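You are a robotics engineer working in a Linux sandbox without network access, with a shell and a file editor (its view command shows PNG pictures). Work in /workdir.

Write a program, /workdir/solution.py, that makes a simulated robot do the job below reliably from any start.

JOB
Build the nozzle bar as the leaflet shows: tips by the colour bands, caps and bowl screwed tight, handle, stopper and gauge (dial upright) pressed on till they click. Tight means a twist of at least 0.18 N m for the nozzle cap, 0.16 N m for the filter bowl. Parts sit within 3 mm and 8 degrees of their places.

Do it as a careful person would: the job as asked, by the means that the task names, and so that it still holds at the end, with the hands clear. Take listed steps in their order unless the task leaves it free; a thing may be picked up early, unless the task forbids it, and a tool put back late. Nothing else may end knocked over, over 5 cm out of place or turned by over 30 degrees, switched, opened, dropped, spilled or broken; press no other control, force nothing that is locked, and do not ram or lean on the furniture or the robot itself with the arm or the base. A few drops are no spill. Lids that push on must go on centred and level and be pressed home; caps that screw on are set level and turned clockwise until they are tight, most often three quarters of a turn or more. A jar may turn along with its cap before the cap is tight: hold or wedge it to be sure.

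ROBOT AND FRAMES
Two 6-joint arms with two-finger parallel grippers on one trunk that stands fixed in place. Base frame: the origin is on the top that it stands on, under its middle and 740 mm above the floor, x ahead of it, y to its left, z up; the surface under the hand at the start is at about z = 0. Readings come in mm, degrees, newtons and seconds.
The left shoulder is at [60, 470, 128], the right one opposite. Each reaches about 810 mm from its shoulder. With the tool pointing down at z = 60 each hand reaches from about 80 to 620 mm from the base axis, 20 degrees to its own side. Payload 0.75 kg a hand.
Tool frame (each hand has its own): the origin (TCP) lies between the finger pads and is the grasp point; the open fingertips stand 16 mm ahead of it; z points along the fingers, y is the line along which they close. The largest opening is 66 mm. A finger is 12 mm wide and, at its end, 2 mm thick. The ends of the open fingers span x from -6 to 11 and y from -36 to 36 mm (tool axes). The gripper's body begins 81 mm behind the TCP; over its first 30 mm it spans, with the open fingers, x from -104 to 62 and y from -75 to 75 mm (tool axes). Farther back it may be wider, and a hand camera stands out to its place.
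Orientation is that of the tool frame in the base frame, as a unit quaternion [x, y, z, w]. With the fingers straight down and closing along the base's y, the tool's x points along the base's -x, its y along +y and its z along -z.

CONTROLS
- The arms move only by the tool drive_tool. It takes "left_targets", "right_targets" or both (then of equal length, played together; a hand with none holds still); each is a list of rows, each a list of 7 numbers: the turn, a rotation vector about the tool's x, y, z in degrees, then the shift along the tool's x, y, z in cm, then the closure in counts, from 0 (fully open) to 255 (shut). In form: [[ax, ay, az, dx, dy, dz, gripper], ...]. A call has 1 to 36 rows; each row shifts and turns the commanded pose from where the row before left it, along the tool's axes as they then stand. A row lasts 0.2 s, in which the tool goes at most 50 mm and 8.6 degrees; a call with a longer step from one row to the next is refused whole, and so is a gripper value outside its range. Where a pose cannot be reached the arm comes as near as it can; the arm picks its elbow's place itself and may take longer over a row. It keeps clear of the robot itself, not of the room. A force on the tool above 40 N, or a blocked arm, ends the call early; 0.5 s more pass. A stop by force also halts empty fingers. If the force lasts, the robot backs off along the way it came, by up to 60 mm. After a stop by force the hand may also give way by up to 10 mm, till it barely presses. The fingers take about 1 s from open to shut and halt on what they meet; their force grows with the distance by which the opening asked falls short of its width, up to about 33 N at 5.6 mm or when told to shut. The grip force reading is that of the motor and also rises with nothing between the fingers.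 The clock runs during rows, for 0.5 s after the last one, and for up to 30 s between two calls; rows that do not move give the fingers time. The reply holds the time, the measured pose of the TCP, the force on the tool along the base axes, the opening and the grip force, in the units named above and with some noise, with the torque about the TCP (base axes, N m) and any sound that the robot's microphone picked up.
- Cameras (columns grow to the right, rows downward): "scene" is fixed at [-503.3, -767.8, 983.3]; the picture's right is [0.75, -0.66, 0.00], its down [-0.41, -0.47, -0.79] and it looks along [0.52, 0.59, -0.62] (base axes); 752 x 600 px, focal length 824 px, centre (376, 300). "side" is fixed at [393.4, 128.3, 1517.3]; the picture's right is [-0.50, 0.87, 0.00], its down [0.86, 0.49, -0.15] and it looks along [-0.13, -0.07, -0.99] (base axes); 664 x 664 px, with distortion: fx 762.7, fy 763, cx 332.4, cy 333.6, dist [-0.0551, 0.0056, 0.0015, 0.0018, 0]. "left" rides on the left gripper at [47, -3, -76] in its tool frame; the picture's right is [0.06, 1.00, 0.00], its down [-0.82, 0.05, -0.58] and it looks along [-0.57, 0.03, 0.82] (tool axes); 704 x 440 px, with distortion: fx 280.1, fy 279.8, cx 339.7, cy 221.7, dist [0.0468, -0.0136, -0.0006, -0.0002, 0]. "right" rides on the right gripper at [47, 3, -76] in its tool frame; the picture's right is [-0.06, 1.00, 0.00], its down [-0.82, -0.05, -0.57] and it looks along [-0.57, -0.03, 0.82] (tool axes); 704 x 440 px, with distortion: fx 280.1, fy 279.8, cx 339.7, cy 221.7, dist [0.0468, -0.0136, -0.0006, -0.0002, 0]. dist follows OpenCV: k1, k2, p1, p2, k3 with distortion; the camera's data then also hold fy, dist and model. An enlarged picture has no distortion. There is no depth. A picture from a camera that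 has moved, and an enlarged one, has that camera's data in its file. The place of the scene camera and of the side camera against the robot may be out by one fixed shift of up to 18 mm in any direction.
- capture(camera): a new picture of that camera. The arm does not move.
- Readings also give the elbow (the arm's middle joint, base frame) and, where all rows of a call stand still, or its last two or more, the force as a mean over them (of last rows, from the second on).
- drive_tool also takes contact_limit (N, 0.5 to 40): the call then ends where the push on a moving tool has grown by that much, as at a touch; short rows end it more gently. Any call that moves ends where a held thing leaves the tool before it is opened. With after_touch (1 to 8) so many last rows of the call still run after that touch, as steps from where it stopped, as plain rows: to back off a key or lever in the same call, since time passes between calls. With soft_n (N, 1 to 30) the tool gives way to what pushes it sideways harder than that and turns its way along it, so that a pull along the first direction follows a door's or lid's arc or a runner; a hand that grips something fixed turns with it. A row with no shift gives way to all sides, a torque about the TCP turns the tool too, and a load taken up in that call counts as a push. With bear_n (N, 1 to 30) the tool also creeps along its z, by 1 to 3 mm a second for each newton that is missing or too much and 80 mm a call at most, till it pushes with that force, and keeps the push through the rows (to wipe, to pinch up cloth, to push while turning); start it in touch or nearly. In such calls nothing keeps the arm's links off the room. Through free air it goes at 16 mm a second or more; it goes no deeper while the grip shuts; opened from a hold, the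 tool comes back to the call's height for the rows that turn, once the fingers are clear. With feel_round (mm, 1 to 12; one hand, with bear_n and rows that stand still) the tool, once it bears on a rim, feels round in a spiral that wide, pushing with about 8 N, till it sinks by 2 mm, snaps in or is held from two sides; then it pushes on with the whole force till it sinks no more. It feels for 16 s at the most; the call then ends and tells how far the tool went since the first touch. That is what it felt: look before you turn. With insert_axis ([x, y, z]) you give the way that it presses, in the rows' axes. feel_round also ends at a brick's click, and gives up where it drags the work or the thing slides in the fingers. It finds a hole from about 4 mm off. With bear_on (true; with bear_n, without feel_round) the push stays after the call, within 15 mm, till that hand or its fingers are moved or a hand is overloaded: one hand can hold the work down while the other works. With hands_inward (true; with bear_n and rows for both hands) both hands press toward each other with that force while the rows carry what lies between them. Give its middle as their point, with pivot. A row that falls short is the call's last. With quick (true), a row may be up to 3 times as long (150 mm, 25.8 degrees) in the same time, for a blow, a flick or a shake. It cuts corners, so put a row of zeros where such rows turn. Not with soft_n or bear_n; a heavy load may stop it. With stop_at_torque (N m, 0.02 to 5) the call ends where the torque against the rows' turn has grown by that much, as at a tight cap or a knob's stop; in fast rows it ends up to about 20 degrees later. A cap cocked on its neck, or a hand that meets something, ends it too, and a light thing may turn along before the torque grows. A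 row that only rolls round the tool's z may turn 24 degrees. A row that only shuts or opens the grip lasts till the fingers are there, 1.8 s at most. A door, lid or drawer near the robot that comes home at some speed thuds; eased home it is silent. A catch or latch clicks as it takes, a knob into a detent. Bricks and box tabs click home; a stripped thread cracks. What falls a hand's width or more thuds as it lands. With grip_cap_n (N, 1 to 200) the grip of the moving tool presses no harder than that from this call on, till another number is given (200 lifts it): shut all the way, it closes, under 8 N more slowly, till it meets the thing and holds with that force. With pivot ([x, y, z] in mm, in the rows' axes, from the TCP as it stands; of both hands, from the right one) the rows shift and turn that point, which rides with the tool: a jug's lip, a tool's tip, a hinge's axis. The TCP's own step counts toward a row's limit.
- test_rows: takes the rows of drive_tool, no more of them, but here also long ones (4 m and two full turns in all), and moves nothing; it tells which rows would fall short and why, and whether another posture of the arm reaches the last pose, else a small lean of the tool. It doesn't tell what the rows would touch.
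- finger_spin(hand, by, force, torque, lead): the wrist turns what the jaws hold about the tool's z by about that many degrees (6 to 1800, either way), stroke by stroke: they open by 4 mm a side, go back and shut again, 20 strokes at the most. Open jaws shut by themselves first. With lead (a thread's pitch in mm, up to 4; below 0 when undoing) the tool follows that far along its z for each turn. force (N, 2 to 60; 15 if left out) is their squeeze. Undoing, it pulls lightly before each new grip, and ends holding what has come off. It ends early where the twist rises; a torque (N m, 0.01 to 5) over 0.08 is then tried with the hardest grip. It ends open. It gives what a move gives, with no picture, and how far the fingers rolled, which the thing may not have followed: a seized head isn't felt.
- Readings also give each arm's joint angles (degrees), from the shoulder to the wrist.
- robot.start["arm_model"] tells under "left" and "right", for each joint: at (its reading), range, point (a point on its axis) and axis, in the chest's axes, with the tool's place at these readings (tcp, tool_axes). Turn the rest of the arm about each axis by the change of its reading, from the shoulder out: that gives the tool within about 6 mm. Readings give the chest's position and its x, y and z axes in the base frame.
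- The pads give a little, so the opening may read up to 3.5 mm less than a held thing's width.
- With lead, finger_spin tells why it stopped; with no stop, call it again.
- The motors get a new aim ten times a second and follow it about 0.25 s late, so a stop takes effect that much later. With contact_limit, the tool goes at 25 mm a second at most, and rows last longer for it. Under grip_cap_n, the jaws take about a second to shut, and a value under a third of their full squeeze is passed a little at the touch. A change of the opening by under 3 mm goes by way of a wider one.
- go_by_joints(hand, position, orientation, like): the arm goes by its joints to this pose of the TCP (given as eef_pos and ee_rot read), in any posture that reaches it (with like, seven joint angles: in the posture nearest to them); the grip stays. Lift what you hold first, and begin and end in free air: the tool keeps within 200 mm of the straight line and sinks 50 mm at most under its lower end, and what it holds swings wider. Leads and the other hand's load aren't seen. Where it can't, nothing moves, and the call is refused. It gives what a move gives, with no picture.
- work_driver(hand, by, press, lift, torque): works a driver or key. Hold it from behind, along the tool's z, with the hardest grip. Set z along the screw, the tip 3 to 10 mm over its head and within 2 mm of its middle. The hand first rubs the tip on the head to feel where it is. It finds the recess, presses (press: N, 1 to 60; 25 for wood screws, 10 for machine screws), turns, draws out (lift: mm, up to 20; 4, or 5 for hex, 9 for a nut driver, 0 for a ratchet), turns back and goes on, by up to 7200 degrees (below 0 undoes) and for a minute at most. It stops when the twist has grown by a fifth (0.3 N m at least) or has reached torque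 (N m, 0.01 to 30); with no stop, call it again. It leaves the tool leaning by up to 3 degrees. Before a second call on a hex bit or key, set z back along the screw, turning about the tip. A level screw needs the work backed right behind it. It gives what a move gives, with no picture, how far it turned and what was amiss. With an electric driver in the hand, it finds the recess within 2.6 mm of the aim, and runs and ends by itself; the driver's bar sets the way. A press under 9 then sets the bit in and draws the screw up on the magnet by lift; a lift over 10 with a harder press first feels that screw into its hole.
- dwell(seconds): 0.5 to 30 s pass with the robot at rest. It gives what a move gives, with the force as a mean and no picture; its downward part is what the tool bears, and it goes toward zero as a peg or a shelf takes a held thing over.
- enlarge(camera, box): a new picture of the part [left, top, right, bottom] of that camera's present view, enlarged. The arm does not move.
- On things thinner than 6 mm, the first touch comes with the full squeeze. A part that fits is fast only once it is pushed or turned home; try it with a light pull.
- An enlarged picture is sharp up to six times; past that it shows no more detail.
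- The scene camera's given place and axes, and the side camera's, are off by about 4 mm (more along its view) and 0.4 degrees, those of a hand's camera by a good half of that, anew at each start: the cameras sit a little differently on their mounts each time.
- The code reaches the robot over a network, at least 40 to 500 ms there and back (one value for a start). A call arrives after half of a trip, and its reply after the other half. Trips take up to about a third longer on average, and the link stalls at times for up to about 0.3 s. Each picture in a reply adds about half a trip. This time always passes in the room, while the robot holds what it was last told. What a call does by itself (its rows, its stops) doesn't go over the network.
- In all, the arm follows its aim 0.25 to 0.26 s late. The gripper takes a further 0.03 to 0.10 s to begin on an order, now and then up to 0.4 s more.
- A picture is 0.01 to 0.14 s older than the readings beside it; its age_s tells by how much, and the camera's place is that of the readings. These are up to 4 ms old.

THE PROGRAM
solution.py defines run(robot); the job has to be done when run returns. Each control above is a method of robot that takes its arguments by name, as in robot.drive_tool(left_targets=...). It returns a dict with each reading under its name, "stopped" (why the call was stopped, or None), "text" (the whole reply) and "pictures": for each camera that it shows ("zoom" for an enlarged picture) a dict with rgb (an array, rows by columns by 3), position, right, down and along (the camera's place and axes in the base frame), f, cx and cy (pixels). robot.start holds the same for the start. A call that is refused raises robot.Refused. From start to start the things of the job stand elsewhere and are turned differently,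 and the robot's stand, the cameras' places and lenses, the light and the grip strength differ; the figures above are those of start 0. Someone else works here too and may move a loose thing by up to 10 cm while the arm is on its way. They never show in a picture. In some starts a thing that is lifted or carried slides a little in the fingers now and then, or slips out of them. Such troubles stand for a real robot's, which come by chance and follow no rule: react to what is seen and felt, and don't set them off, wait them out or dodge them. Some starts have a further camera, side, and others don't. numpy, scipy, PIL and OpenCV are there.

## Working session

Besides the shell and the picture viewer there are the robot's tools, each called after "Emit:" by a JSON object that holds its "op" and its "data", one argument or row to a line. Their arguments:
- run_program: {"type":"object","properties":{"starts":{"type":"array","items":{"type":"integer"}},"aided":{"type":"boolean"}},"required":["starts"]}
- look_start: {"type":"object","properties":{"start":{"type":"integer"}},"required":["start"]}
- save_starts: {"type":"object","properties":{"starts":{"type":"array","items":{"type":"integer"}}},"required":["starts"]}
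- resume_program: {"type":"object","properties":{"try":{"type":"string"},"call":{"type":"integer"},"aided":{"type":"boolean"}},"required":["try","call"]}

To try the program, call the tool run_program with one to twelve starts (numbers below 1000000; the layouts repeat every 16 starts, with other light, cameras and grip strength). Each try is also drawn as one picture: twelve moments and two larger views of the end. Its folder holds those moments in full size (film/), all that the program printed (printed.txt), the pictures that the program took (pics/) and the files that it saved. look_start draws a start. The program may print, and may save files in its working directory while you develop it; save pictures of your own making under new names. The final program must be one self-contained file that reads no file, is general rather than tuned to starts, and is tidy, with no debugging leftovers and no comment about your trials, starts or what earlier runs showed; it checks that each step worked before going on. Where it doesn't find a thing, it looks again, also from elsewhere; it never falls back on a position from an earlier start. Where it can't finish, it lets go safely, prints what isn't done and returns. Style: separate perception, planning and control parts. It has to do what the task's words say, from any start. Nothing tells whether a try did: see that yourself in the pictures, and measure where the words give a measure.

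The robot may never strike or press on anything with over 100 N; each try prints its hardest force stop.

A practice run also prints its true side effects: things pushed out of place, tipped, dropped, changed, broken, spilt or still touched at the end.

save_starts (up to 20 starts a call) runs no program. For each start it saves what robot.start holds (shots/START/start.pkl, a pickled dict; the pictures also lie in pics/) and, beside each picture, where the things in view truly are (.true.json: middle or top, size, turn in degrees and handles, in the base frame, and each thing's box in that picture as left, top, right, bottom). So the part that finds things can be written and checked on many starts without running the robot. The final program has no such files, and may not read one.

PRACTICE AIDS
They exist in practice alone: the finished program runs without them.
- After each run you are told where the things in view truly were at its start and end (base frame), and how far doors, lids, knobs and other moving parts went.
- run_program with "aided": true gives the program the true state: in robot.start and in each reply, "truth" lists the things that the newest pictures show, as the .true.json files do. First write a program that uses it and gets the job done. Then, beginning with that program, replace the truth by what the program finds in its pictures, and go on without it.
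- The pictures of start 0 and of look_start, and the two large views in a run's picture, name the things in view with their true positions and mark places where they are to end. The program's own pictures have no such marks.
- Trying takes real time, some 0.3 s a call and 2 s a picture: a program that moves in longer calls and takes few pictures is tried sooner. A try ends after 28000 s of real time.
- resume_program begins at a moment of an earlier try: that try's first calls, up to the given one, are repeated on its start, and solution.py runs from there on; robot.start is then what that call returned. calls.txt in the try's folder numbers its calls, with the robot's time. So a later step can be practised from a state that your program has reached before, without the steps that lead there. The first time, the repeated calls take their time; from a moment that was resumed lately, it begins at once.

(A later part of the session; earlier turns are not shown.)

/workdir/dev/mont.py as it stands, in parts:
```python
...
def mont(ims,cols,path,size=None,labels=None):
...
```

```bash
cd /workdir; cat dev/x_common.py dev/x_manip.py dev/x1.py dev/build.py dev/spy.py dev/lib.py dev/dims.py
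```

```text
import pickle, time
np.set_printoptions(precision=2, suppress=True, linewidth=170)
DOWN = np.diag([-1., 1, -1])
PICS = []
def overlay(view, fits, label=''):
    im = np.clip(view.rgb, 0, 255).astype(np.uint8).copy()
    for res in fits:
        for line in res.lines:
            if line.view is not view: continue
            px = view.pixels(carry(res.pose, line.points)); s = support(line, line.spots - edge_places(line, res.pose)[:, None], 1.3)
            for p, w in zip(px, s): cv2.circle(im, tuple((p * 16).astype(int)), 12, (255, 0, 255) if w < .3 else (0, 255, 255), -1, cv2.LINE_AA, 4)
    cv2.putText(im, '%d %s ' % (len(PICS), label) + ' '.join('%.2f' % f.score for f in fits), (4, 16), 0, .5, (255, 0, 0), 1, cv2.LINE_AA)
    cv2.imwrite('o%03d.jpg' % len(PICS), im[:, :, ::-1], [1, 92]); PICS.append(1)
def down(p, yaw, pitch=0):
    return frame(p, rot(EZ * yaw) @ DOWN @ rot(EY * pitch))
def show(T): return '%s tilt %.1f yaw %.1f' % (T[:3, 3], min(angle_between(T[:3, 2], EZ), angle_between(T[:3, 2], -EZ)) / DEG, heading(T[:3, 0]) / DEG)
def jpath(arm, *poses):
    out = []; a = arm.angles
    for T in poses:
        b = arm.angles_for(T); assert within_range(b), (b / DEG, T)
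        out += [a + (b - a) * s for s in np.linspace(0, 1, 9)[1:]]; a = b
    return out
GRIP = {'strainer': (40, 20, 2.5), 'blue tip': (29.5, 14, 2.5), 'yellow tip': (29.5, 14, 2.5), 'cap': (24, 32, 0.5), 'screen': (56, 24, 1), 'bowl': (52, 50, 0),
        'handle': (19, 22, 1), 'gauge': (40, 44, 1), 'stopper': (32, 19, 1.5)}
class X: pass
def setup(robot):
    x = X(); x.robot = robot
    x.arms = {h: Arm(robot, h) for h in ('left', 'right')}
    sights = [(v, v.told) for v in (View(robot.start['pictures'][c]) for c in ('scene', 'side'))]
    x.bar = bar = spot_bar(sights); x.BAR = bar_solids(band_colours(sights, bar)); x.seated = []
    for h, arm in x.arms.items():
        s = 1 if h == 'left' else -1
        arm.follow(jpath(arm, down((300, s * 380, 240), 0))); arm.open_to(30)
        v = arm.close_up([carry(arm.tool, (4, 0, 8))], 3); G = inverse(arm.mount)
        f = fit([v], finger_solids(arm.opening, *FINGER_OUTLINE), G, spread(2.5, .2), up=-G[:3, 2])
        arm.mount[:3, 3] = inverse(f.pose)[:3, 3]; arm.open_to(66)
    for h, arm in x.arms.items():
        s = 1 if h == 'left' else -1
        for y, z, yaw in ((190, 190, 0), (110, 160, -60), (200, 150, 90)):
            T = down(carry(bar, (0, s * y, z)), yaw * DEG * s)
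            if not within_range(arm.angles_for(T)): continue
            arm.follow(jpath(arm, T)); v = arm.picture()
            f = fit([v], x.BAR, inverse(arm.camera) @ bar, arm.uncertainty(bar), fingers(arm))
            print(h, 'score %.2f' % f.score, 'resid', change(arm.camera @ f.pose @ inverse(bar) @ arm.tool, arm.tool) * [1, 1, 1, 57, 57, 57])
            if f.score > .2: arm.calibrate(bar, f)
        print('    base', arm.base[:3, 3], rotvec(arm.base[:3, :3]) / DEG, 'off', arm.offsets / DEG, 'mount', arm.mount[:3, 3])
        arm.follow(jpath(arm, down((300, s * 380, 240), 0)))
    return x
def fingers(arm): return placed(finger_solids(arm.opening, *FINGER_BULK), inverse(arm.mount))
def state(arm, tag):
    r = arm.reply
    print('  ', tag, show(arm.tool), 'F', arm.read('contact_force'), 'M', arm.read('wrist_torque'), 'open', arm.opening, 'grip', arm.read('grasp_force'), r['stopped'], [l for l in r['text'].split('\n') if not l.startswith(('left_', 'right_', 'time_s', 'chest', 'left joints', 'right joints', 'stopped'))])
def high(arm, T, z=200):
    T = T.copy(); T[2, 3] = z
    for k in range(40):
        if within_range(arm.angles_for(T)): return T
        T[:2, 3] += unit(arm.linkage.shoulder[:2] - T[:2, 3]) * 5
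def goto(arm, T):
    arm.follow(arm.line(high(arm, arm.tool))); arm.follow(jpath(arm, high(arm, T))); arm.follow(arm.line(T), 25.)
def pick(x, arm, kind, xy, yaw, foot=0, part_yaw=0, force=20):
    h, w, dx = GRIP[kind]; S = SOLIDS[kind]
    part = frame(np.r_[carry(arm.base, (*xy, 0))[:2], foot], rot(EZ * part_yaw * DEG))
    def grasp(part): return down(part[:3, 3] + h * EZ, yaw * DEG) @ frame((-dx, 0, 0))
    arm.open_to(w + 16); goto(arm, lifted(grasp(part), 45))
    for k in range(2):
        v = arm.close_up([carry(part, S[0].middle)], 2); C = inverse(arm.camera)
        f = fit([v], S, C @ part, spread((6, 6, 1.5), (.7, .7, 10)), fingers(arm), slack=.5 if kind in ('cap', 'bowl') else .25); overlay(v, [f], kind)
        new = arm.camera @ f.pose; print(kind, 'seen', show(new), 'moved', new[:3, 3] - part[:3, 3], '%.2f' % f.score); part = new
        if k == 0: arm.follow(arm.line(lifted(grasp(part), 22)), 12.)
    arm.follow(arm.line(grasp(part)), 8.); arm.settle(grasp(part), sideways=1.2); state(arm, 'at grasp')
    hold = inverse(arm.tool) @ part; print('   hold before', show(hold))
    arm.grip(force); state(arm, 'gripped')
    arm.follow(arm.line(lifted(arm.tool, 40)), 15.)
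    hold[1, 3] = 0
    x.kind, x.hold = kind, hold
    look_held(x, arm)
def look_held(x, arm, v=None):
    S = SOLIDS[x.kind]; v = v or arm.close_up([carry(arm.tool @ x.hold, S[0].middle)], 2); M = inverse(arm.mount); A = adjoint(inverse(x.hold))
    f = fit([v], S, M @ x.hold, A @ spread((2, 1, 2), (1.5, 4, 5)) @ A.T, fingers(arm), slack=.5 if x.kind in ('cap', 'bowl') else .25)
    x.hold = arm.mount @ f.pose; overlay(v, [f], 'held'); print('   hold', show(x.hold), 'axis', x.hold[:3, 2] / DEG, '%.2f' % f.score)
    return f
def upright(x, arm, R, foot):
    R = swing(R @ x.hold[:3, 2], EZ) @ R
    return frame(foot - R @ x.hold[:3, 3], R)
def sight(x, arm, y, z):
    P = carry(x.bar, (0, y, z)); v = arm.close_up([P, carry(arm.tool @ x.hold, SOLIDS[x.kind][0].middle)], 2)
    look_held(x, arm, v); C = inverse(arm.camera)
    others = fingers(arm) + placed(SOLIDS[x.kind], inverse(arm.mount) @ x.hold) + [(s, C @ T) for s, T in x.seated]
    f = fit([v], x.BAR, C @ x.bar, arm.uncertainty(x.bar), others); overlay(v, [f], 'bar')
    Q = carry(arm.camera @ f.pose, (0, y, z)); print('   socket off', Q - P, '%.2f' % f.score, 'foot-socket', carry(arm.tool, x.hold[:3, 3]) - Q)
    return Q
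def over(x, arm, y, z, yaw, gap=4):
    P = carry(x.bar, (0, y, z)); R = down(P, yaw * DEG)[:3, :3]
    goto(arm, upright(x, arm, R, P + 18 * EZ)); P = sight(x, arm, y, z)
    G = upright(x, arm, R, P + gap * EZ); arm.follow(arm.line(G), 6.); arm.settle(G, x.hold[:3, 3])
    P = sight(x, arm, y, z); G = upright(x, arm, R, P + gap * EZ); arm.settle(G, x.hold[:3, 3]); print('   aligned', carry(arm.tool, x.hold[:3, 3]) - P)
    return P, R
def foot(x, arm, P, tag):
    print('   foot', tag, carry(arm.tool, x.hold[:3, 3]) - P); state(arm, tag)
def release(x, arm, y, z=None):
    was = arm.tool @ x.hold
    if z is not None: was[2, 3] = z
    arm.open_to(arm.opening + 10); arm.follow(arm.line(lifted(arm.tool, 30)), 12.)
    part = was
    v = arm.close_up([carry(part, SOLIDS[x.kind][0].middle)], 2); C = inverse(arm.camera)
    b = fit([v], x.BAR, C @ x.bar, arm.uncertainty(x.bar), fingers(arm) + placed(SOLIDS[x.kind], C @ part))
    f = fit([v], SOLIDS[x.kind], C @ part, spread((2, 2, 3), (2, 2, 5)), fingers(arm) + placed(x.BAR, b.pose) + [(s, b.pose @ inverse(x.bar) @ T) for s, T in x.seated], slack=.5 if x.kind in ('cap', 'bowl') else .25); overlay(v, [f, b], 'seated')
    rel = inverse(b.pose) @ f.pose; print('   seated', show(frame((0, -y, 0)) @ rel), '%.2f %.2f' % (f.score, b.score))
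    x.seated += placed(SOLIDS[x.kind], x.bar @ rel)
def save(x, name='x.pkl'):
    d = dict(x.__dict__); d.pop('robot'); d['arms'] = {h: {k: v for k, v in a.__dict__.items() if k not in ('robot', 'linkage', 'lens')} | {'table': a.lens.table} for h, a in x.arms.items()}
    d.pop('BAR'); d['seated'] = [([k for k in SOLIDS if s in SOLIDS[k]][0], T) for s, T in x.seated]
    pickle.dump(d, open(name, 'wb'))

SHOTS = []
def tour(x, arm, y, z, yaws, tag, heights=(35, 60)):
    arm.open_to(66)
    for k, yaw in enumerate(yaws):
        P = carry(x.bar, (0, y, z)); T = down(P + heights[k % 2] * EZ, yaw * DEG, (0, 12, -12)[k % 3] * DEG) @ frame((-8, 0, 0))
        if not within_range(arm.angles_for(T)): continue
        arm.follow(jpath(arm, T)); v = arm.close_up([P - 15 * EZ], 1.8); v.rgb = v.rgb.astype(np.float16)
        SHOTS.append((tag, v.__dict__, inverse(arm.camera) @ x.bar, arm.uncertainty(x.bar), arm.mount.copy(), arm.opening))
    pickle.dump(SHOTS, open('shots.pkl', 'wb'))
import os
def enter(x, arm, P, R, depth, steps=()):
    arm.follow(arm.line(upright(x, arm, R, P - 6 * EZ)), 3.); foot(x, arm, P, 'entry')
    if carry(arm.tool, x.hold[:3, 3])[2] > P[2] - 2.5:
        arm.drive(arm.rest(3), bear_n=4, feel_round=4); arm.trail *= 0; foot(x, arm, P, 'felt')
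    if depth: arm.follow(arm.line(upright(x, arm, R, P - depth * EZ)), 5.); foot(x, arm, P, 'home')
def press(x, arm, P, n, step=5):
    for k in range(n):
        d = arm.tool[:3, :3].T @ -EZ * step / 20
        arm.drive([[0, 0, 0, *map(float, d), arm.closure]] * 2 + arm.rest(2)); foot(x, arm, P, 'press %d' % k)
        if arm.read('contact_force')[2] > 32 or arm.reply['stopped']: break
    d = arm.tool[:3, :3].T @ EZ * (k + 1) * step / 40 * .8
    arm.drive([[0, 0, 0, *map(float, d), arm.closure]] * 4 + arm.rest(2)); foot(x, arm, P, 'eased')
def own_spin(x, arm, P, strokes, torque):
    w = arm.opening
    for k in range(strokes):
        room = arm.reply[arm.hand + " joints allow a turn about the tool's z of"]; print('room', room)
        arm.closure = int(255 * (1 - min(w + 12, 66) / 66)); arm.drive(arm.rest(1))
        back = max(min(room), -270) + 15; n = int(-back // 23 + 1)
        arm.drive([[0, 0, back / n, 0, 0, 0, arm.closure]] * n); arm.grip(200); foot(x, arm, P, 'regrip')
        for j in range(4):
            arm.drive([[0, 0, 12, 0, 0, 0.008, 255]] * 5, stop_at_torque=torque); foot(x, arm, P, 'turn %d %d' % (k, j))
            if arm.reply['stopped']: print(arm.reply['stopped']); return
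def run(robot):
    n = int(os.getcwd().split('start')[-1]); x = setup(robot); L, Rt = x.arms['left'], x.arms['right']
    if n == 2:
        arm = L; tour(x, arm, 245, 70, (0, 60, -60, 120, -120), 'bare')
        pick(x, arm, 'screen', (350, 0), -45); P, R = over(x, arm, 245, 70, -30); enter(x, arm, P, R, 12); press(x, arm, P, 3); release(x, arm, 245)
        tour(x, arm, 245, 115, (0, 70, -70), 'screen')
        pick(x, arm, 'bowl', (374, 294), -30, force=200); P, R = over(x, arm, 245, 116, -30)
        for d in (15, 35, 45, 52, 58): arm.follow(arm.line(upright(x, arm, R, P - d * EZ)), 5.); foot(x, arm, P, 'down %d' % d)
        arm.follow(arm.line(lifted(arm.tool, 6)), 5.); foot(x, arm, P, 'ease')
        for k in range(4):
            r = arm.note(robot.finger_spin(hand='left', by=360, torque=0.25, lead=3)); foot(x, arm, P, 'spun')
            if r['stopped'] or r['fingers rolled'] < 350: break
        release(x, arm, 245); tour(x, arm, 245, 125, (0, 70, -70), 'bowl')
    if n == 18:
        arm = Rt; tour(x, arm, -175, 66, (0, 60, -60), 'bare'); tour(x, arm, -240, 66, (120, -120, 20), 'bare')
        pick(x, arm, 'gauge', (295, -45), 80, foot=6, force=200); P, R = over(x, arm, -175, 66.5, 0); enter(x, arm, P, R, 0); press(x, arm, P, 9); release(x, arm, -175)
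        pick(x, arm, 'stopper', (201, 16), 45, force=200); P, R = over(x, arm, -240, 66.5, 80); enter(x, arm, P, R, 0); press(x, arm, P, 9); release(x, arm, -240)
        tour(x, arm, -175, 95, (0, 60, -60), 'gauge stopper'); tour(x, arm, -240, 95, (120, -120, 20), 'gauge stopper')
    if n == 34:
        arm = Rt; yaw = [t for t in robot.start['truth'] if t['name'] == 'valve handle'][0]['yaw']; g = wrap(yaw - 20, 180) + 20
        pick(x, arm, 'handle', (504, -331), g, part_yaw=yaw, force=200)
        P = carry(arm.base, (150, -10, 0)); R = down(P, 90 * DEG)[:3, :3]; goto(arm, upright(x, arm, R, P + 10 * EZ))
        arm.follow(arm.line(upright(x, arm, R, P - 4 * EZ)), 4.); foot(x, arm, P, 'set'); arm.open_to(40); goto(arm, down((300, -380, 200), 0))
        arm = L; tour(x, arm, 170, 70, (0, 60, -60, 120), 'bare'); pick(x, arm, 'handle', (150, -10), -90, part_yaw=90, force=200)
        print('wing', heading(x.hold[:3, 0]) / DEG)
        P, R = over(x, arm, 170, 75.5, -90); enter(x, arm, P, R, 0); press(x, arm, P, 9); release(x, arm, 170); tour(x, arm, 170, 85, (0, 60, -60, 120), 'handle')
    if n == 50:
        arm = Rt; tour(x, arm, -105, 78, (0, 60, -60, 120), 'bare')
        pick(x, arm, 'strainer', (357, -131), 90); P, R = over(x, arm, -105, 78, 30); enter(x, arm, P, R, 27); release(x, arm, -105, 54); tour(x, arm, -105, 86, (0, 60, -60), 'strainer')
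        pick(x, arm, 'blue tip', (208, -208), 0); P, R = over(x, arm, -105, 86, 30); enter(x, arm, P, R, 9); release(x, arm, -105, 80); tour(x, arm, -105, 100, (0, 60, -60), 'tip')
        pick(x, arm, 'cap', (217, -258), 0, force=200); P, R = over(x, arm, -105, 106, 30)
        for d in (10, 25, 31): arm.follow(arm.line(upright(x, arm, R, P - d * EZ)), 4.); foot(x, arm, P, 'down %d' % d)
        own_spin(x, arm, P, 6, .2); release(x, arm, -105); tour(x, arm, -105, 100, (0, 60, -60), 'cap')
import glob,sys
def source():
    return ''.join(open(f).read() for f in sorted(glob.glob('/workdir/src/*.py')))
SHIM='''import sys
sys.path.insert(0, "/workdir/dev")
import built, spy


def run(robot):
    spy.run(built, robot)
'''
if __name__=='__main__':
    s=source()
    for extra in sys.argv[1:]: s+='\n\n'+open(extra).read()
    compile(s,'solution.py','exec')
    if sys.argv[1:]: open('/workdir/dev/built.py','w').write(s); s=SHIM
    open('/workdir/solution.py','w').write(s)
import time,sys,os,collections,traceback
class Spy:
    def __init__(s,robot): s.__dict__.update(robot=robot,start=robot.start,Refused=robot.Refused,calls=0,spent=collections.defaultdict(lambda:[0,0.,0.]),clock=robot.start.get('time_s',0))
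    def __getattr__(s,name):
        if name.startswith('__'): raise AttributeError(name)
        def call(**kw):
            t=time.time(); s.calls+=1; r=getattr(s.robot,name)(**kw); e=s.spent[name]; e[0]+=1; e[1]+=time.time()-t
            if 'time_s' in r: e[2]+=r['time_s']-s.clock; s.clock=r['time_s']
            return r
        return call
def run(mod,robot):
    out=sys.stdout; sys.stdout=open('log.txt','w',buffering=1); s=Spy(robot); t=time.time(); c=time.process_time(); tail=''
    try: tail=mod.run(s) or ''
    except Exception: tail=traceback.format_exc(limit=-3); traceback.print_exc(file=sys.stdout)
    sys.stdout=out
    print(time.strftime('%H:%M:%S',time.gmtime(t)),'real %.0f cpu %.0f'%(time.time()-t,time.process_time()-c),{k:'%d %.0fs sim %.0f'%tuple(v) for k,v in s.spent.items()},tail)
import sys,pickle,json,time,glob; sys.path.insert(0,'/workdir/dev')
import build
from mont import mont
for _f in sorted(glob.glob('/workdir/src/*.py')): exec(compile(open(_f).read(),_f,'exec'))
np.set_printoptions(precision=2,suppress=True,linewidth=170)
def overlay(view,res,scale=1,im=None):
    if im is None:
        im=np.clip(view.rgb,0,255).astype(np.uint8); im=cv2.resize(im,None,fx=scale,fy=scale,interpolation=cv2.INTER_CUBIC)
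    for line in res.lines:
        if line.view is not view: continue
        px=view.pixels(carry(res.pose,line.points)); s=support(line,line.spots-edge_places(line,res.pose)[:,None],1.3)
        for p,w in zip(px,s): cv2.circle(im,tuple((((p+.5)*scale-.5)*16).astype(int)),12,(255,0,255) if w<.3 else (0,255,255),-1,cv2.LINE_AA,4)
    return im
def start(i): return pickle.load(open(f'/workdir/shots/{i}/start.pkl','rb'))
import sys; sys.path.insert(0,'/workdir/dev')
src=''.join(open('/workdir/src/'+f).read() for f in ('00_head.py','10_geometry.py','20_solids.py','40_fit.py'))
exec(src)
import pickle
from mont import mont
np.set_printoptions(precision=2,suppress=True,linewidth=170)
def overlay(view,res,scale=1):
    im=np.clip(view.rgb,0,255).astype(np.uint8); im=cv2.resize(im,None,fx=scale,fy=scale,interpolation=cv2.INTER_CUBIC)
    for line in res.lines:
        if line.view is not view: continue
        px=view.pixels(carry(res.pose,line.points)); s=support(line,line.spots-edge_places(line,res.pose)[:,None],1.3)
        for p,w in zip(px,s): cv2.circle(im,tuple((((p+.5)*scale-.5)*16).astype(int)),14,(255,0,255) if w<.3 else (0,255,255),-1,cv2.LINE_AA,4)
    return im
D=dict(pitch=70,nz=78,nr=11.5,nh=8,nc=1,bw=16,top=50,bot=18,rad=3,band=17,bt=.3,y0=-262,y1=272,fy=243,fz=75,fr=20,fh=13,fbr=25,fbz=58,fb0=14,sy=170,sz=76,sr=4,sbr=13,sbz=62,gy=-175,gz=62,gr=10,gh=4.5,gring=3,py=-241,pz=62,pr=12,ph=7,pring=3,fdepth=15,ir=7,iz=34,iy=300)
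def bar(d):
    g=type('g',(),d); S=[rounded_beam(g.bw,(g.y0,g.y1),(g.bot,g.top),g.rad,'grey')]
    for k,c in enumerate(('blue','yellow','yellow','blue')):
        y=(1.5-k)*g.pitch
        S.append(rounded_beam(g.bw+g.bt,(y-g.band,y+g.band),(g.bot-g.bt,g.top+g.bt),g.rad,c))
        S.append(Lathe((0,g.top+g.bt),(g.nr,g.top+g.bt,'grey'),(g.nr,g.nz-g.nc,'grey'),(g.nr-g.nc,g.nz,'grey'),(g.nh,g.nz,'grey'),(g.nh,g.top+1,'hole'),(0,g.top+1,'hole'),at=frame((0,y,0))))
    S.append(Lathe((0,g.fb0),(g.fbr,g.fb0,'grey'),(g.fbr,g.fbz,'grey'),(g.fr,g.fbz,'grey'),(g.fr,g.fz-g.nc,'grey'),(g.fr-g.nc,g.fz,'grey'),(g.fh,g.fz,'grey'),(g.fh,g.fz-g.fdepth,'hole'),(0,g.fz-g.fdepth,'hole'),at=frame((0,g.fy,0))))
    S.append(Lathe((0,g.top),(g.sbr,g.top,'grey'),(g.sbr,g.sbz,'grey'),(g.sr,g.sbz,'grey'),(g.sr,g.sz-1,'steel'),(g.sr-1,g.sz,'steel'),(0,g.sz,'steel'),at=frame((0,g.sy,0))))
    for y,z,r,h,ring,c in ((g.gy,g.gz,g.gr,g.gh,g.gring,'blue'),(g.py,g.pz,g.pr,g.ph,g.pring,'red')):
        S.append(Lathe((0,g.top),(r,g.top,'grey'),(r,z-ring,'grey'),(r,z,c),(h,z,c),(h,g.top+1,'hole'),(0,g.top+1,'hole'),at=frame((0,y,0))))
    S.append(Lathe((0,g.y1),(g.ir,g.y1,'brass'),(g.ir,g.iy,'brass'),(0,g.iy,'brass'),at=frame((0,0,g.iz),rot(-EX*np.pi/2))))
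    return S
def bundle(make,d,free,views,poses,covs,others,ups,its=6,sd=2.,slack=.2,density=5):
    """refine dims: Schur complement over the per-view poses"""
    d=dict(d); d0=dict(d); guess=[p.copy() for p in poses]
    for it in range(its):
        per=make.__code__.co_argcount==2
        if not per: S=make(d); Sp=[make({**d,k:d[k]+1e-3}) for k in free]
        H=np.eye(len(free))/sd**2; g=-H@np.array([d[k]-d0[k] for k in free]); res=[]
        for i,v in enumerate(views):
            if per: S=make(d,i); Sp=[make({**d,k:d[k]+1e-3},i) for k in free]
            r=fit([v],S,poses[i],covs[i] if it==0 else covs[i]*.05,others[i],ups[i],density=density,slack=slack); res.append(r); poses[i]=r.pose
            if r.count<20 or r.score<.15: continue
            L=r.lines[0]; L.grain=1.; find_edges(L,r.pose,9); sig=max(3.0*.75**it,1.0)
            def allpts(SS):
                out=[]
                for s0,(s,T) in zip(S,placed(SS,r.pose)):
                    depth=max(np.linalg.norm(carry(r.pose@s0.at,s0.middle)),60)
                    out.append(carry(s.at,s.edges(inverse(T)[:3,3],max(density*depth/v.focal[0],.7))[0]))
                return out
            from scipy.spatial import cKDTree
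            A=allpts(S); A0=np.vstack(A); idx=cKDTree(A0).query(L.points)[1]; base=(v.pixels(carry(r.pose,A0[idx]))*L.across).sum(1)
            Jd=[]
            for SS in Sp:
                B=allpts(SS); Bc=[]
                for a,b in zip(A,B): Bc.append(b[cKDTree(b).query(a)[1]] if len(a) and len(b) else a)
                Bc=np.vstack(Bc); mv=Bc[idx]-A0[idx]; mv[np.linalg.norm(mv,axis=1)>.01]=0
                Jd.append(((v.pixels(carry(r.pose,A0[idx]+mv))*L.across).sum(1)-base)/1e-3)
            Jd=np.array(Jd).T; Jp=edge_slopes(L,r.pose); gaps=L.spots-edge_places(L,r.pose)[:,None]
            b=L.weights*np.exp(-.5*(gaps/sig)**2); b/=b.sum(1,keepdims=True)+.2; w=b.sum(1)/sig**2/4; e=(b*gaps).sum(1)/sig**2/4
            P=np.linalg.inv(covs[i]); Hpp=Jp.T@(Jp*w[:,None])+P; Hdp=Jd.T@(Jp*w[:,None]); K=Hdp@np.linalg.inv(Hpp)
            H+=Jd.T@(Jd*w[:,None])-K@Hdp.T; g+=Jd.T@e-K@(Jp.T@e-P@change(guess[i],r.pose))
        st=np.linalg.solve(H,g)
        for k,s in zip(free,st): d[k]+=s*1.3
        print(it,'score %.3f'%np.mean([r.score for r in res]),'step %.2f'%np.abs(st).max(),flush=True)
    sdv=np.sqrt(np.diag(np.linalg.inv(H)))
    print(', '.join('%s=%.2f(%.2f)'%(k,d[k],s) for k,s in zip(free,sdv)))
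    return d,res
def rough_fingers(op=66):
    return [Block([(x,s*(op/2+y),z) for x,y,z in [(-7,-1,17),(10,-1,17),(-7,4,17),(10,4,17),(-32,-1,-60),(22,-1,-60),(-32,45,-60),(22,45,-60)]],'finger') for s in (-1,1)]
if __name__=='__main__':
    import time; from kin import pose
    L=pickle.load(open('/workdir/runs/005_start9/log.pkl','rb'))
    B=frame((370.9,95.2,0),rot(EZ*.35*DEG)); views=[];poses=[];covs=[];oth=[];ups=[]; tab={}
    for i,(cam,r,p) in enumerate(L):
        v=View(p,tab.get(cam)); tab.setdefault(cam,v.table); C=v.told.copy(); o=[]
        if r is None: C[:3,3]+=(-7,-5,9.5); cov=spread(4,.4); A=adjoint(inverse(B)@C)
        else:
            tp,tR=pose(r,cam); T=frame(tp,tR); o=placed(rough_fingers(),inverse(C)@T); cov=spread(6,2.5); A=adjoint(inverse(B)@T)
        G=inverse(C)@B; cov=A@cov@A.T
        if r is not None and 'dist' not in p: G=poses[-1]; cov=covs[-1]*.003
        t=time.time(); f=fit([v],bar(D),G,cov,o,passes=4)
        print(i,cam,'%.2f %d %.2fs'%(f.score,f.count,time.time()-t),end=' | ')
        views.append(v); poses.append(f.pose); covs.append(cov if r is None or 'dist' in p else cov*30); oth.append(o); ups.append(None)
    d,res=bundle(bar,D,[k for k in D if k not in('pitch','nz','bt','nc')],views,poses,covs,oth,ups,its=8)
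    pickle.dump((d,poses),open('/workdir/dev/bar.pkl','wb'))
    k=[1,4,11,19,27,31]
    mont([overlay(views[i],res[i]) for i in k],2,'/workdir/pics/a.png',size=(704,460),labels=k)
```

```bash
cd /workdir; cat dev/pdims.py; cat dev/plot.py dev/mont.py; ls runs/014_start2 runs/014_start2/pics | head -150; ls shots/0 shots/0/pics; cat shots/0/pics/000_scene.true.json | head -60
```

```text
from dims import *
from kin import pose
L=pickle.load(open('/workdir/runs/006_start9/log.pkl','rb'))
def G(d): return type('g',(),d)
def strainer(d):
    g=G(d); return [Lathe((0,0),(g.r-g.c,0,'mesh'),(g.r,g.c,'mesh'),(g.r,g.z,'mesh'),(g.R,g.z,'green'),(g.R,g.H,'green'),(g.h,g.H,'green'),(g.h,g.z,'green'),(0,g.z,'grey'))]
def tip(d):
    g=G(d); c='blue'; return [Lathe((0,0),(g.r,0,c),(g.r,g.z0,c),(g.R,g.z0,c),(g.R,g.z1,c),(g.n,g.z1,c),(g.n,g.z2,c),(g.t,g.H,c),(g.h,g.H,c),(0,g.H,'hole'))]
def cap(d):
    g=G(d); c='black'; return [Lathe((0,0),(g.R,0,c),(g.R,g.H-g.c,c),(g.R-g.c,g.H,c),(g.h,g.H,c),(g.h,20,'dark'),(0,20,'dark'))]
def screen(d):
    g=G(d); c='orange'; return [Lathe((0,0),(g.R-g.c,0,c),(g.R,g.c,c),(g.R,g.z0,c),(g.R,g.z1,'mesh'),(g.R,g.H-g.c,c),(g.R-g.c,g.H,c),(0,g.H,c))]
def bowl(d):
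    g=G(d); c='glass'; return [Lathe((0,0),(g.R,0,c),(g.R,g.H-g.c,c),(g.R-g.c,g.H,c),(0,g.H,c))]
def stopper(d):
    g=G(d); c='white'; return [Lathe((0,0),(g.r-1,0,c),(g.r,1,c),(g.r,g.z0,c),(g.R-g.c0,g.z0,c),(g.R,g.z0+g.c0,c),(g.R,g.H-g.c,c),(g.R-g.c,g.H,c),(0,g.H,c))]
def handle(d):
    g=G(d); c='red'; b=rounded_beam(g.w,(-g.l,g.l),(g.z0,g.z1),g.rad,c); return [Lathe((0,0),(g.R,0,c),(g.R,g.H,c),(0,g.H,c)),Block(b.corners@rot(EZ*np.pi/2).T,c)]
def gauge(d):
    g=G(d); c='black'; return [Lathe((0,0),(g.r-.7,0,'brass'),(g.r,.7,'brass'),(g.r,g.z0,'brass'),(g.n,g.z0,'brass'),(g.n,g.z1,'brass'),(g.R,g.z1,c),(g.R,g.H,c),(g.d,g.H,c),(0,g.H,'white'))]
M={'strainer':(strainer,dict(r=7,c=.7,z=24,R=10,H=32,h=5.5),'r z H h'),'tip':(tip,dict(r=5,z0=6,z1=9,R=10,n=6,z2=21,t=3.5,H=25,h=1),'z0 z1 n z2 t h'),
'cap':(cap,dict(R=15.7,H=24,c=1,h=7.5),'c h'),'screen':(screen,dict(R=12,c=1.5,z0=5,z1=53,H=58),'c z0 z1 H'),'bowl':(bowl,dict(R=24.7,H=60,c=1),'R'),
'stopper':(stopper,dict(r=6,z0=12,R=10,c0=2,H=32,c=2),'r z0 R c0 H c'),'handle':(handle,dict(R=11,H=16,w=5.6,l=27.5,z0=0,z1=15.9,rad=2),'H w l z0 z1'),'gauge':(gauge,dict(r=4,z0=14,n=7,z1=22,R=22,H=40,d=19),'r z0 n z1 d')}
tab={}; ims=[]; lab=[]
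for cam,r,p,tag,P in L:
    if cam not in tab: tab[cam]=View(p).table
for name,(make,d,free) in M.items():
    views=[];poses=[];covs=[];oth=[];ups=[]
    for i,(cam,r,p,tag,P) in enumerate(L):
        if tag!=name or name=='gauge': continue
        v=View(p,tab[cam]); C=v.told.copy(); W=frame((P[0],P[1],0),rot(EZ*149*DEG) if name=='handle' else None)
        Ws=[W]
        if name=='gauge': Ws=[frame((205,104,15),rot(EZ*a*DEG)@rot(EY*50*DEG))@frame((0,0,-20)) for a in range(0,360,20)]
        if r is None: C[:3,3]+=(-7,-5,9.5) if cam=='side' else (-8.3,-9.7,9.7); cov=spread(3,.5 if name!='gauge' else 6)
        else: cov=spread(6,2.5 if name!='gauge' else 6)
        f=max([fit([v],make(d),inverse(C)@W@frame(o),cov,up=C[2,:3],passes=3,slack=.5) for W in Ws for o in ([(0,0,0)] if name=='gauge' else [(a,b,0) for a in (-12,-6,0,6,12) for b in (-12,-6,0,6,12)])],key=lambda f:f.score*min(f.count,150))
        views.append(v); poses.append(f.pose); covs.append(cov); oth.append([]); ups.append(C[2,:3])
    if not views: continue
    print(name); import io,contextlib; o=io.StringIO()
    with contextlib.redirect_stdout(o): d,res=bundle(make,d,free.split(),views,poses,covs,oth,ups,its=8,slack=.5 if name in('cap','bowl') else .2)
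    print(o.getvalue().splitlines()[-2:])
    for v,r in list(zip(views,res))[:1]+list(zip(views,res))[-2:]:
        c=np.clip(v.pixels(carry(r.pose,(0,0,d['H']/2))),(200,180),v.size-(200,180)).astype(int); ims.append(overlay(v,r)[c[1]-180:c[1]+180,c[0]-200:c[0]+200]); lab.append('%s %.2f'%(name,r.score))
mont(ims,6,'/workdir/pics/a.png',size=(330,297),labels=lab)
import numpy as np,cv2
COL=[(200,0,0),(0,150,0),(0,0,220),(200,0,200),(0,150,200),(90,90,90)]
def plot(series,title='',size=(520,300),x=None):
    W,H=size; im=np.full((H,W,3),255,np.uint8); lo=min(np.min(s[0]) for s in series); hi=max(np.max(s[0]) for s in series)+1e-6
    for y,c,style in series:
        xs=np.linspace(10,W-10,len(y)); p=np.c_[xs,H-12-(np.array(y)-lo)/(hi-lo)*(H-36)].astype(np.int32)
        cv2.polylines(im,[p],False,COL[c%6],1,cv2.LINE_AA)
        if style: [cv2.circle(im,tuple(map(int,q)),2,COL[c%6],-1) for q in p]
    cv2.putText(im,'%s [%.2f %.2f]'%(title,lo,hi),(4,14),0,.45,(0,0,0),1,cv2.LINE_AA); return im
import cv2,numpy as np
def mont(ims,cols,path,size=None,labels=None):
    out=[]
    size=size or (ims[0].shape[1],ims[0].shape[0])
    for k,im in enumerate(ims):
        s=min(size[0]/im.shape[1],size[1]/im.shape[0])
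        a=cv2.resize(np.ascontiguousarray(im[:,:,::-1]),None,fx=s,fy=s,interpolation=cv2.INTER_AREA if s<1 else cv2.INTER_CUBIC)[:size[1],:size[0]]
        b=np.zeros((size[1],size[0],3),np.uint8); b[:a.shape[0],:a.shape[1]]=a
        if labels is not None: cv2.putText(b,str(labels[k]),(4,16),0,.5,(255,0,255),1,cv2.LINE_AA)
        out.append(b)
    while len(out)%cols: out.append(np.zeros_like(out[0]))
    cv2.imwrite(path,np.vstack([np.hstack(out[i:i+cols]) for i in range(0,len(out),cols)]))
runs/014_start2:
calls.txt
film
film.png
log.txt
o000.jpg
o001.jpg
o002.jpg
o003.jpg
o004.jpg
o005.jpg
o006.jpg
o007.jpg
o008.jpg
o009.jpg
o010.jpg
o011.jpg
o012.jpg
o013.jpg
o014.jpg
o015.jpg
pics
printed.txt
shots.pkl
solution.py

runs/014_start2/pics:
000_left.json
000_left.png
000_right.json
000_right.png
000_scene.json
000_scene.png
000_side.json
000_side.png
003_zoom.json
003_zoom.png
008_zoom.json
008_zoom.png
012_left.json
012_left.png
015_left.json
015_left.png
019_right.json
019_right.png
021_right.json
021_right.png
024_right.json
024_right.png
029_zoom.json
029_zoom.png
032_zoom.json
032_zoom.png
035_zoom.json
035_zoom.png
038_zoom.json
038_zoom.png
042_zoom.json
042_zoom.png
049_zoom.json
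049_zoom.png
051_zoom.json
051_zoom.png
056_zoom.json
056_zoom.png
061_zoom.json
061_zoom.png
069_zoom.json
069_zoom.png
084_zoom.json
084_zoom.png
087_zoom.json
087_zoom.png
090_zoom.json
090_zoom.png
092_zoom.json
092_zoom.png
098_zoom.json
098_zoom.png
101_zoom.json
101_zoom.png
105_zoom.json
105_zoom.png
110_zoom.json
110_zoom.png
112_zoom.json
112_zoom.png
136_zoom.json
136_zoom.png
139_zoom.json
139_zoom.png
141_zoom.json
141_zoom.png
144_zoom.json
144_zoom.png
shots/0:
pics
start.pkl

shots/0/pics:
000_left.json
000_left.png
000_left.true.json
000_right.json
000_right.png
000_right.true.json
000_scene.json
000_scene.png
000_scene.true.json
000_side.json
000_side.png
000_side.true.json
{"time_s": 0.0, "things": [{"name": "strainer", "centre": [107.0, 161.0, 16.0], "size": [20.0, 20.0, 32.0], "yaw": 35.0, "tilt": 0, "foot_top_z": [0.0, 32.0], "box": [284, 340, 295, 359]}, {"name": "strainer", "centre": [453.0, 75.0, 16.0], "size": [20.0, 20.0, 32.0], "yaw": 58.0, "tilt": 0, "foot_top_z": [0.0, 32.0], "box": [457, 284, 468, 302]}, {"name": "strainer", "centre": [138.0, 17.0, 16.0], "size": [20.0, 20.0, 32.0], "yaw": 44.0, "tilt": 0, "foot_top_z": [0.0, 32.0], "box": [349, 374, 361, 394]}, {"name": "strainer", "centre": [268.0, -390.0, 16.0], "size": [20.0, 20.0, 32.0], "yaw": 162.0, "tilt": 0, "foot_top_z": [0.0, 32.0], "box": [594, 478, 609, 500]}, {"name": "blue nozzle tip", "centre": [310.0, 233.0, 13.0], "size": [20.0, 20.0, 25.0], "yaw": 104.0, "tilt": 0, "foot_top_z": [0.0, 25.0], "box": [348, 281, 358, 293]}, {"name": "blue nozzle tip", "centre": [298.0, -90.0, 13.0], "size": [20.0, 20.0, 25.0], "yaw": -14.0, "tilt": 0, "foot_top_z": [0.0, 25.0], "box": [462, 369, 473, 383]}, {"name": "yellow nozzle tip", "centre": [318.0, 185.0, 13.0], "size": [20.0, 20.0, 25.0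], "yaw": 144.0, "tilt": 0, "foot_top_z": [0.0, 25.0], "box": [367, 291, 377, 303]}, {"name": "yellow nozzle tip", "centre": [185.0, 16.0, 13.0], "size": [20.0, 20.0, 25.0], "yaw": -104.0, "tilt": 0, "foot_top_z": [0.0, 25.0], "box": [371, 367, 383, 381]}, {"name": "filter screen", "centre": [446.0, 262.0, 29.0], "size": [24.0, 24.0, 58.0], "yaw": -154.0, "tilt": 0, "foot_top_z": [0.0, 58.0], "box": [389, 233, 400, 262]}, {"name": "nozzle cap", "centre": [219.0, 457.0, 12.0], "size": [32.0, 32.0, 24.0], "yaw": -47.0, "tilt": 0, "foot_top_z": [0.0, 24.0], "box": [241, 246, 257, 264]}, {"name": "nozzle cap", "centre": [313.0, 363.0, 12.0], "size": [32.0, 32.0, 24.0], "yaw": -160.0, "tilt": 0, "foot_top_z": [0.0, 24.0], "box": [305, 249, 321, 267]}, {"name": "nozzle cap", "centre": [297.0, -269.0, 12.0], "size": [32.0, 32.0, 24.0], "yaw": 55.0, "tilt": 0, "foot_top_z": [0.0, 24.0]}, {"name": "nozzle cap", "centre": [147.0, -261.0, 12.0], "size": [32.0, 32.0, 24.0], "yaw": -154.0, "tilt": 0, "foot_top_z": [0.0, 24.0], "box": [469, 470, 491, 496]}, {"name": "filter bowl", "centre": [405.0, 519.0, 30.0], "size": [50.0, 50.0, 60.0], "yaw": -80.0, "tilt": 0, "foot_top_z": [0.0, 61.0], "box": [290, 187, 314, 222]}, {"name": "valve handle", "centre": [415.0, -152.0, 8.0], "size": [56.0, 22.0, 16.0], "yaw": 41.0, "tilt": 0, "foot_top_z": [0.0, 16.0]}, {"name": "pressure gauge", "centre": [323.0, 50.0, 20.0], "size": [44.0, 44.0, 40.0], "yaw": -85.0, "tilt": 0, "foot_top_z": [0.0, 40.0], "box": [410, 311, 435, 336]}]}
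```

View /workdir/start0/pics/000_scene.png

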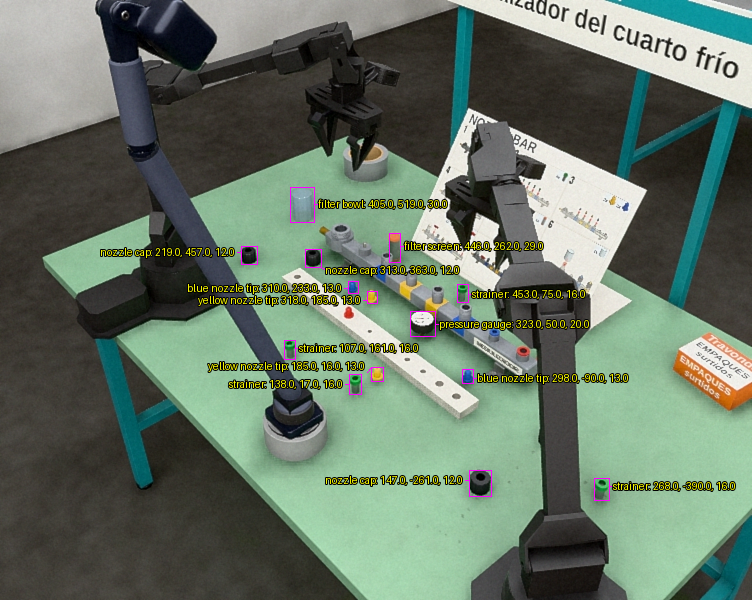

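View /workdir/start0/pics/000_side.png

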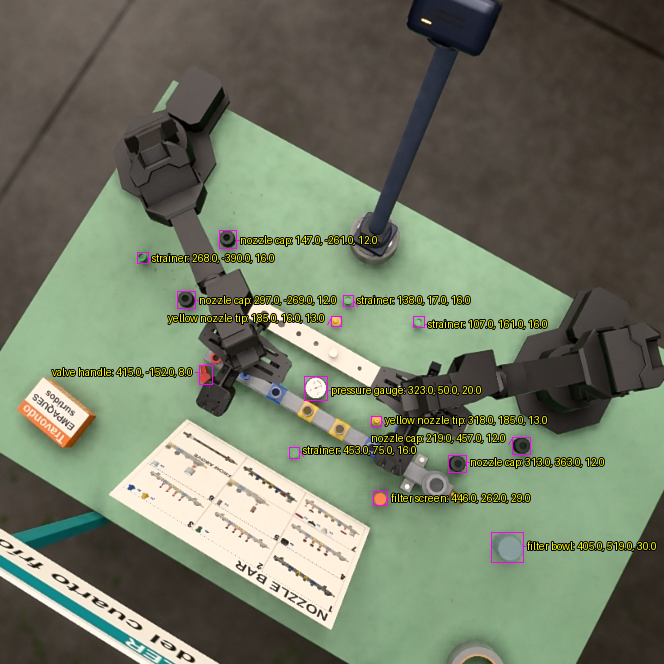

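```bash
cd /workdir; cat > dev/t_shots.py <<'E'
from lib import *
ims=[];lab=[]
for n in (2,18,34,50):
    S=pickle.load(open(f'/workdir/runs/014_start{n}/shots.pkl','rb'))
    for i,(tag,d,G,cov,mount,op) in enumerate(S):
        ims.append(np.clip(d['rgb'].astype(np.float32),0,255).astype(np.uint8)); lab.append(f'{n}:{i} {tag}')
print(len(ims))
mont(ims,7,'/workdir/pics/a.png',size=(280,175),labels=lab)
E
cd dev; python3 t_shots.py; cat ../runs/014_start18/log.txt | cut -c1-260
```

```text
44
left score 0.49 resid [ 1.86 -7.68 -4.47  1.69 -0.66 -4.14]
left score 0.51 resid [ 0.62  0.21 -0.65  0.02  0.01 -0.31]
left score 0.48 resid [ 0.3  -0.87 -0.91  0.32  0.11  0.27]
    base [-4.06 -4.89 -0.04] [-0.    0.    0.17] off [-0.09 -0.22 -0.53  0.73 -0.96  3.96] mount [ 48.73  -5.03 -74.92]
right score 0.48 resid [ 1.01  0.9  -3.85 -0.64 -1.9  -0.51]
right score 0.56 resid [ 1.   -0.29  1.01 -0.06 -0.07 -0.05]
right score 0.44 resid [ 0.6   0.64 -0.35 -0.1   0.01 -0.18]
    base [-4.85 -4.11 -0.05] [-0.   -0.   -0.01] off [ 0.41 -0.2  -0.39 -0.37 -1.41 -0.16] mount [ 48.28   2.99 -74.61]
gauge seen [295.18 -49.16   6.69] tilt 0.5 yaw -4.6 moved [5.04 0.02 0.69] 0.23
gauge seen [294.88 -48.94   7.34] tilt 1.2 yaw -2.4 moved [-0.31  0.22  0.65] 0.24
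   at grasp [294.72 -48.78  46.55] tilt 0.1 yaw -100.0 F [-0.8  0.6  0.6] M [-0.03  0.01 -0.07] open 60.0 grip 0.2 None []
   hold before [ 0.08 -0.21 39.2 ] tilt 1.3 yaw -97.6
   gripped [294.37 -49.62  46.06] tilt 0.4 yaw -99.9 F [-0.7  0.1  6.1] M [-0.03  0.05  0.  ] open 41.8 grip 29.7 None []
   hold [-0.39 -0.15 37.02] tilt 2.0 yaw -97.7 axis [  2.01  -0.06 -57.26] 0.21
   hold [-0.41 -0.23 37.62] tilt 1.7 yaw -97.5 axis [  1.7    0.09 -57.27] 0.34
   socket off [ 0.85 -0.12  0.41] 0.47 foot-socket [ 0.57 -0.48 21.69]
   hold [-0.42 -0.28 37.61] tilt 1.8 yaw -97.4 axis [  1.74   0.15 -57.27] 0.32
   socket off [0.87 0.1  0.41] 0.44 foot-socket [-0.08  0.36  3.45]
   aligned [-0.08  0.36  3.45]
   foot entry [ 0.23  0.13 -6.41]
   entry [ 421.87 -234.7    98.11] tilt 1.8 yaw -179.8 F [0.3 0.3 0.4] M [-0.03  0.   -0.05] open 42.0 grip 30.0 None []
   foot press 0 [  0.5   -0.01 -10.03]
   press 0 [ 422.05 -234.83   94.48] tilt 1.7 yaw -179.8 F [-0.3  0.2  1.6] M [0.01 0.07 0.02] open 42.0 grip 30.4 None []
   foot press 1 [  0.41   0.44 -11.45]
   press 1 [ 421.83 -234.38   93.07] tilt 1.5 yaw -179.7 F [ 0.1  1.1 11.3] M [-0.42  0.11 -0.06] open 42.0 grip 29.5 None ['heard: snap']
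   foot press 2 [  0.57   0.42 -11.46]
   press 2 [ 421.77 -234.52   93.06] tilt 1.2 yaw -179.7 F [-0.9 -1.  15. ] M [-0.49  0.11 -0.04] open 42.0 grip 30.3 None []
   foot press 3 [  0.66   0.53 -11.51]
   press 3 [ 421.67 -234.55   93.02] tilt 1.1 yaw -179.7 F [-5.5 -2.1 20.4] M [-0.43  0.15 -0.02] open 42.0 grip 30.0 None []
   foot press 4 [  0.87   0.66 -11.53]
   press 4 [ 421.6  -234.62   92.99] tilt 1.1 yaw -179.8 F [-5.6 -3.1 25.8] M [-0.39  0.18 -0.03] open 42.0 grip 29.6 None []
   foot press 5 [  1.07   0.72 -11.53]
   press 5 [ 421.65 -234.59   92.99] tilt 1.1 yaw -179.7 F [-9.4 -5.  33.5] M [-0.33  0.19 -0.04] open 42.0 grip 30.1 None []
   foot eased [  0.46   0.51 -11.69]
   eased [ 421.72 -234.41   92.84] tilt 1.3 yaw -179.8 F [-1.3  0.3  3.9] M [-0.08 -0.2  -0.08] open 42.0 grip 29.7 None []
   seated [ 0.71  0.08 54.99] tilt 1.5 yaw -82.5 0.45 0.44
stopper seen [203.    10.96  -0.46] tilt 0.6 yaw -1.0 moved [ 6.85 -0.88 -0.46] 0.69
stopper seen [203.63  11.55  -1.05] tilt 1.3 yaw -1.0 moved [ 0.63  0.59 -0.59] 0.67
   at grasp [205.39  12.12  31.21] tilt 0.2 yaw -134.9 F [-1.1  1.2  0.9] M [-0.05  0.01 -0.01] open 35.1 grip 0.0 None []
   hold before [ 1.75  0.78 32.25] tilt 1.1 yaw -133.9
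   gripped [205.24  11.27  30.1 ] tilt 0.2 yaw -135.1 F [-1.3 -1.1  1.6] M [ 0.08  0.   -0.03] open 17.4 grip 29.8 None []
   hold [ 0.2  -0.16 31.76] tilt 3.2 yaw -134.7 axis [  3.14  -0.71 -57.21] 0.37
   hold [-1.32 -0.31 32.88] tilt 4.9 yaw -134.8 axis [  4.86  -0.72 -57.08] 0.18
   socket off [0.61 1.   0.13] 0.26 foot-socket [ 1.16 -0.31 19.64]
   hold [-1.53 -0.39 33.61] tilt 4.6 yaw -134.8 axis [  4.52  -0.67 -57.11] 0.14
   socket off [ 0.84  1.35 -0.4 ] 0.23 foot-socket [0.08 0.28 2.81]
   aligned [0.08 0.28 2.81]
   foot entry [ 0.06  1.32 -6.01]
   entry [ 420.49 -295.97   93.71] tilt 4.8 yaw -99.8 F [0.6 1.  2.6] M [-0.03 -0.03  0.  ] open 17.4 grip 30.1 None []
   foot press 0 [  0.55   2.22 -10.52]
   press 0 [ 420.86 -295.22   89.21] tilt 4.5 yaw -99.8 F [0.4 1.  2. ] M [ 0.04 -0.01 -0.03] open 17.4 grip 30.0 None []
   foot press 1 [  0.39   2.28 -14.32]
   press 1 [ 420.68 -295.19   85.41] tilt 4.5 yaw -99.8 F [0.5 2.3 8.3] M [0.03 0.08 0.01] open 17.4 grip 29.9 None []
   foot press 2 [  0.44   2.32 -14.36]
   press 2 [ 420.69 -295.18   85.37] tilt 4.4 yaw -99.8 F [-2.1 -0.1 14.2] M [0.01 0.23 0.01] open 17.4 grip 29.8 None []
   foot press 3 [  0.57   2.37 -14.26]
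   press 3 [ 420.62 -295.23   85.46] tilt 4.3 yaw -99.8 F [-5.2 -0.8 20.2] M [0.02 0.37 0.01] open 17.4 grip 30.4 None []
   foot press 4 [  0.66   2.44 -14.28]
   press 4 [ 420.59 -295.21   85.44] tilt 4.2 yaw -99.8 F [-9.6 -3.4 30.9] M [0.02 0.5  0.01] open 17.4 grip 29.7 None []
   foot press 5 [  0.72   2.42 -14.34]
   press 5 [ 420.57 -295.29   85.38] tilt 4.1 yaw -99.8 F [-11.   -4.1  37.1] M [-0.01  0.63  0.04] open 17.4 grip 30.0 None []
   foot eased [  0.34   2.26 -14.21]
   eased [ 420.53 -295.25   85.51] tilt 4.4 yaw -99.8 F [ 0.1  2.  -0.3] M [ 0.1  -0.13  0.03] open 17.4 grip 30.6 None []
   seated [-0.04  0.52 53.02] tilt 0.8 yaw 35.2 0.60 0.18
```

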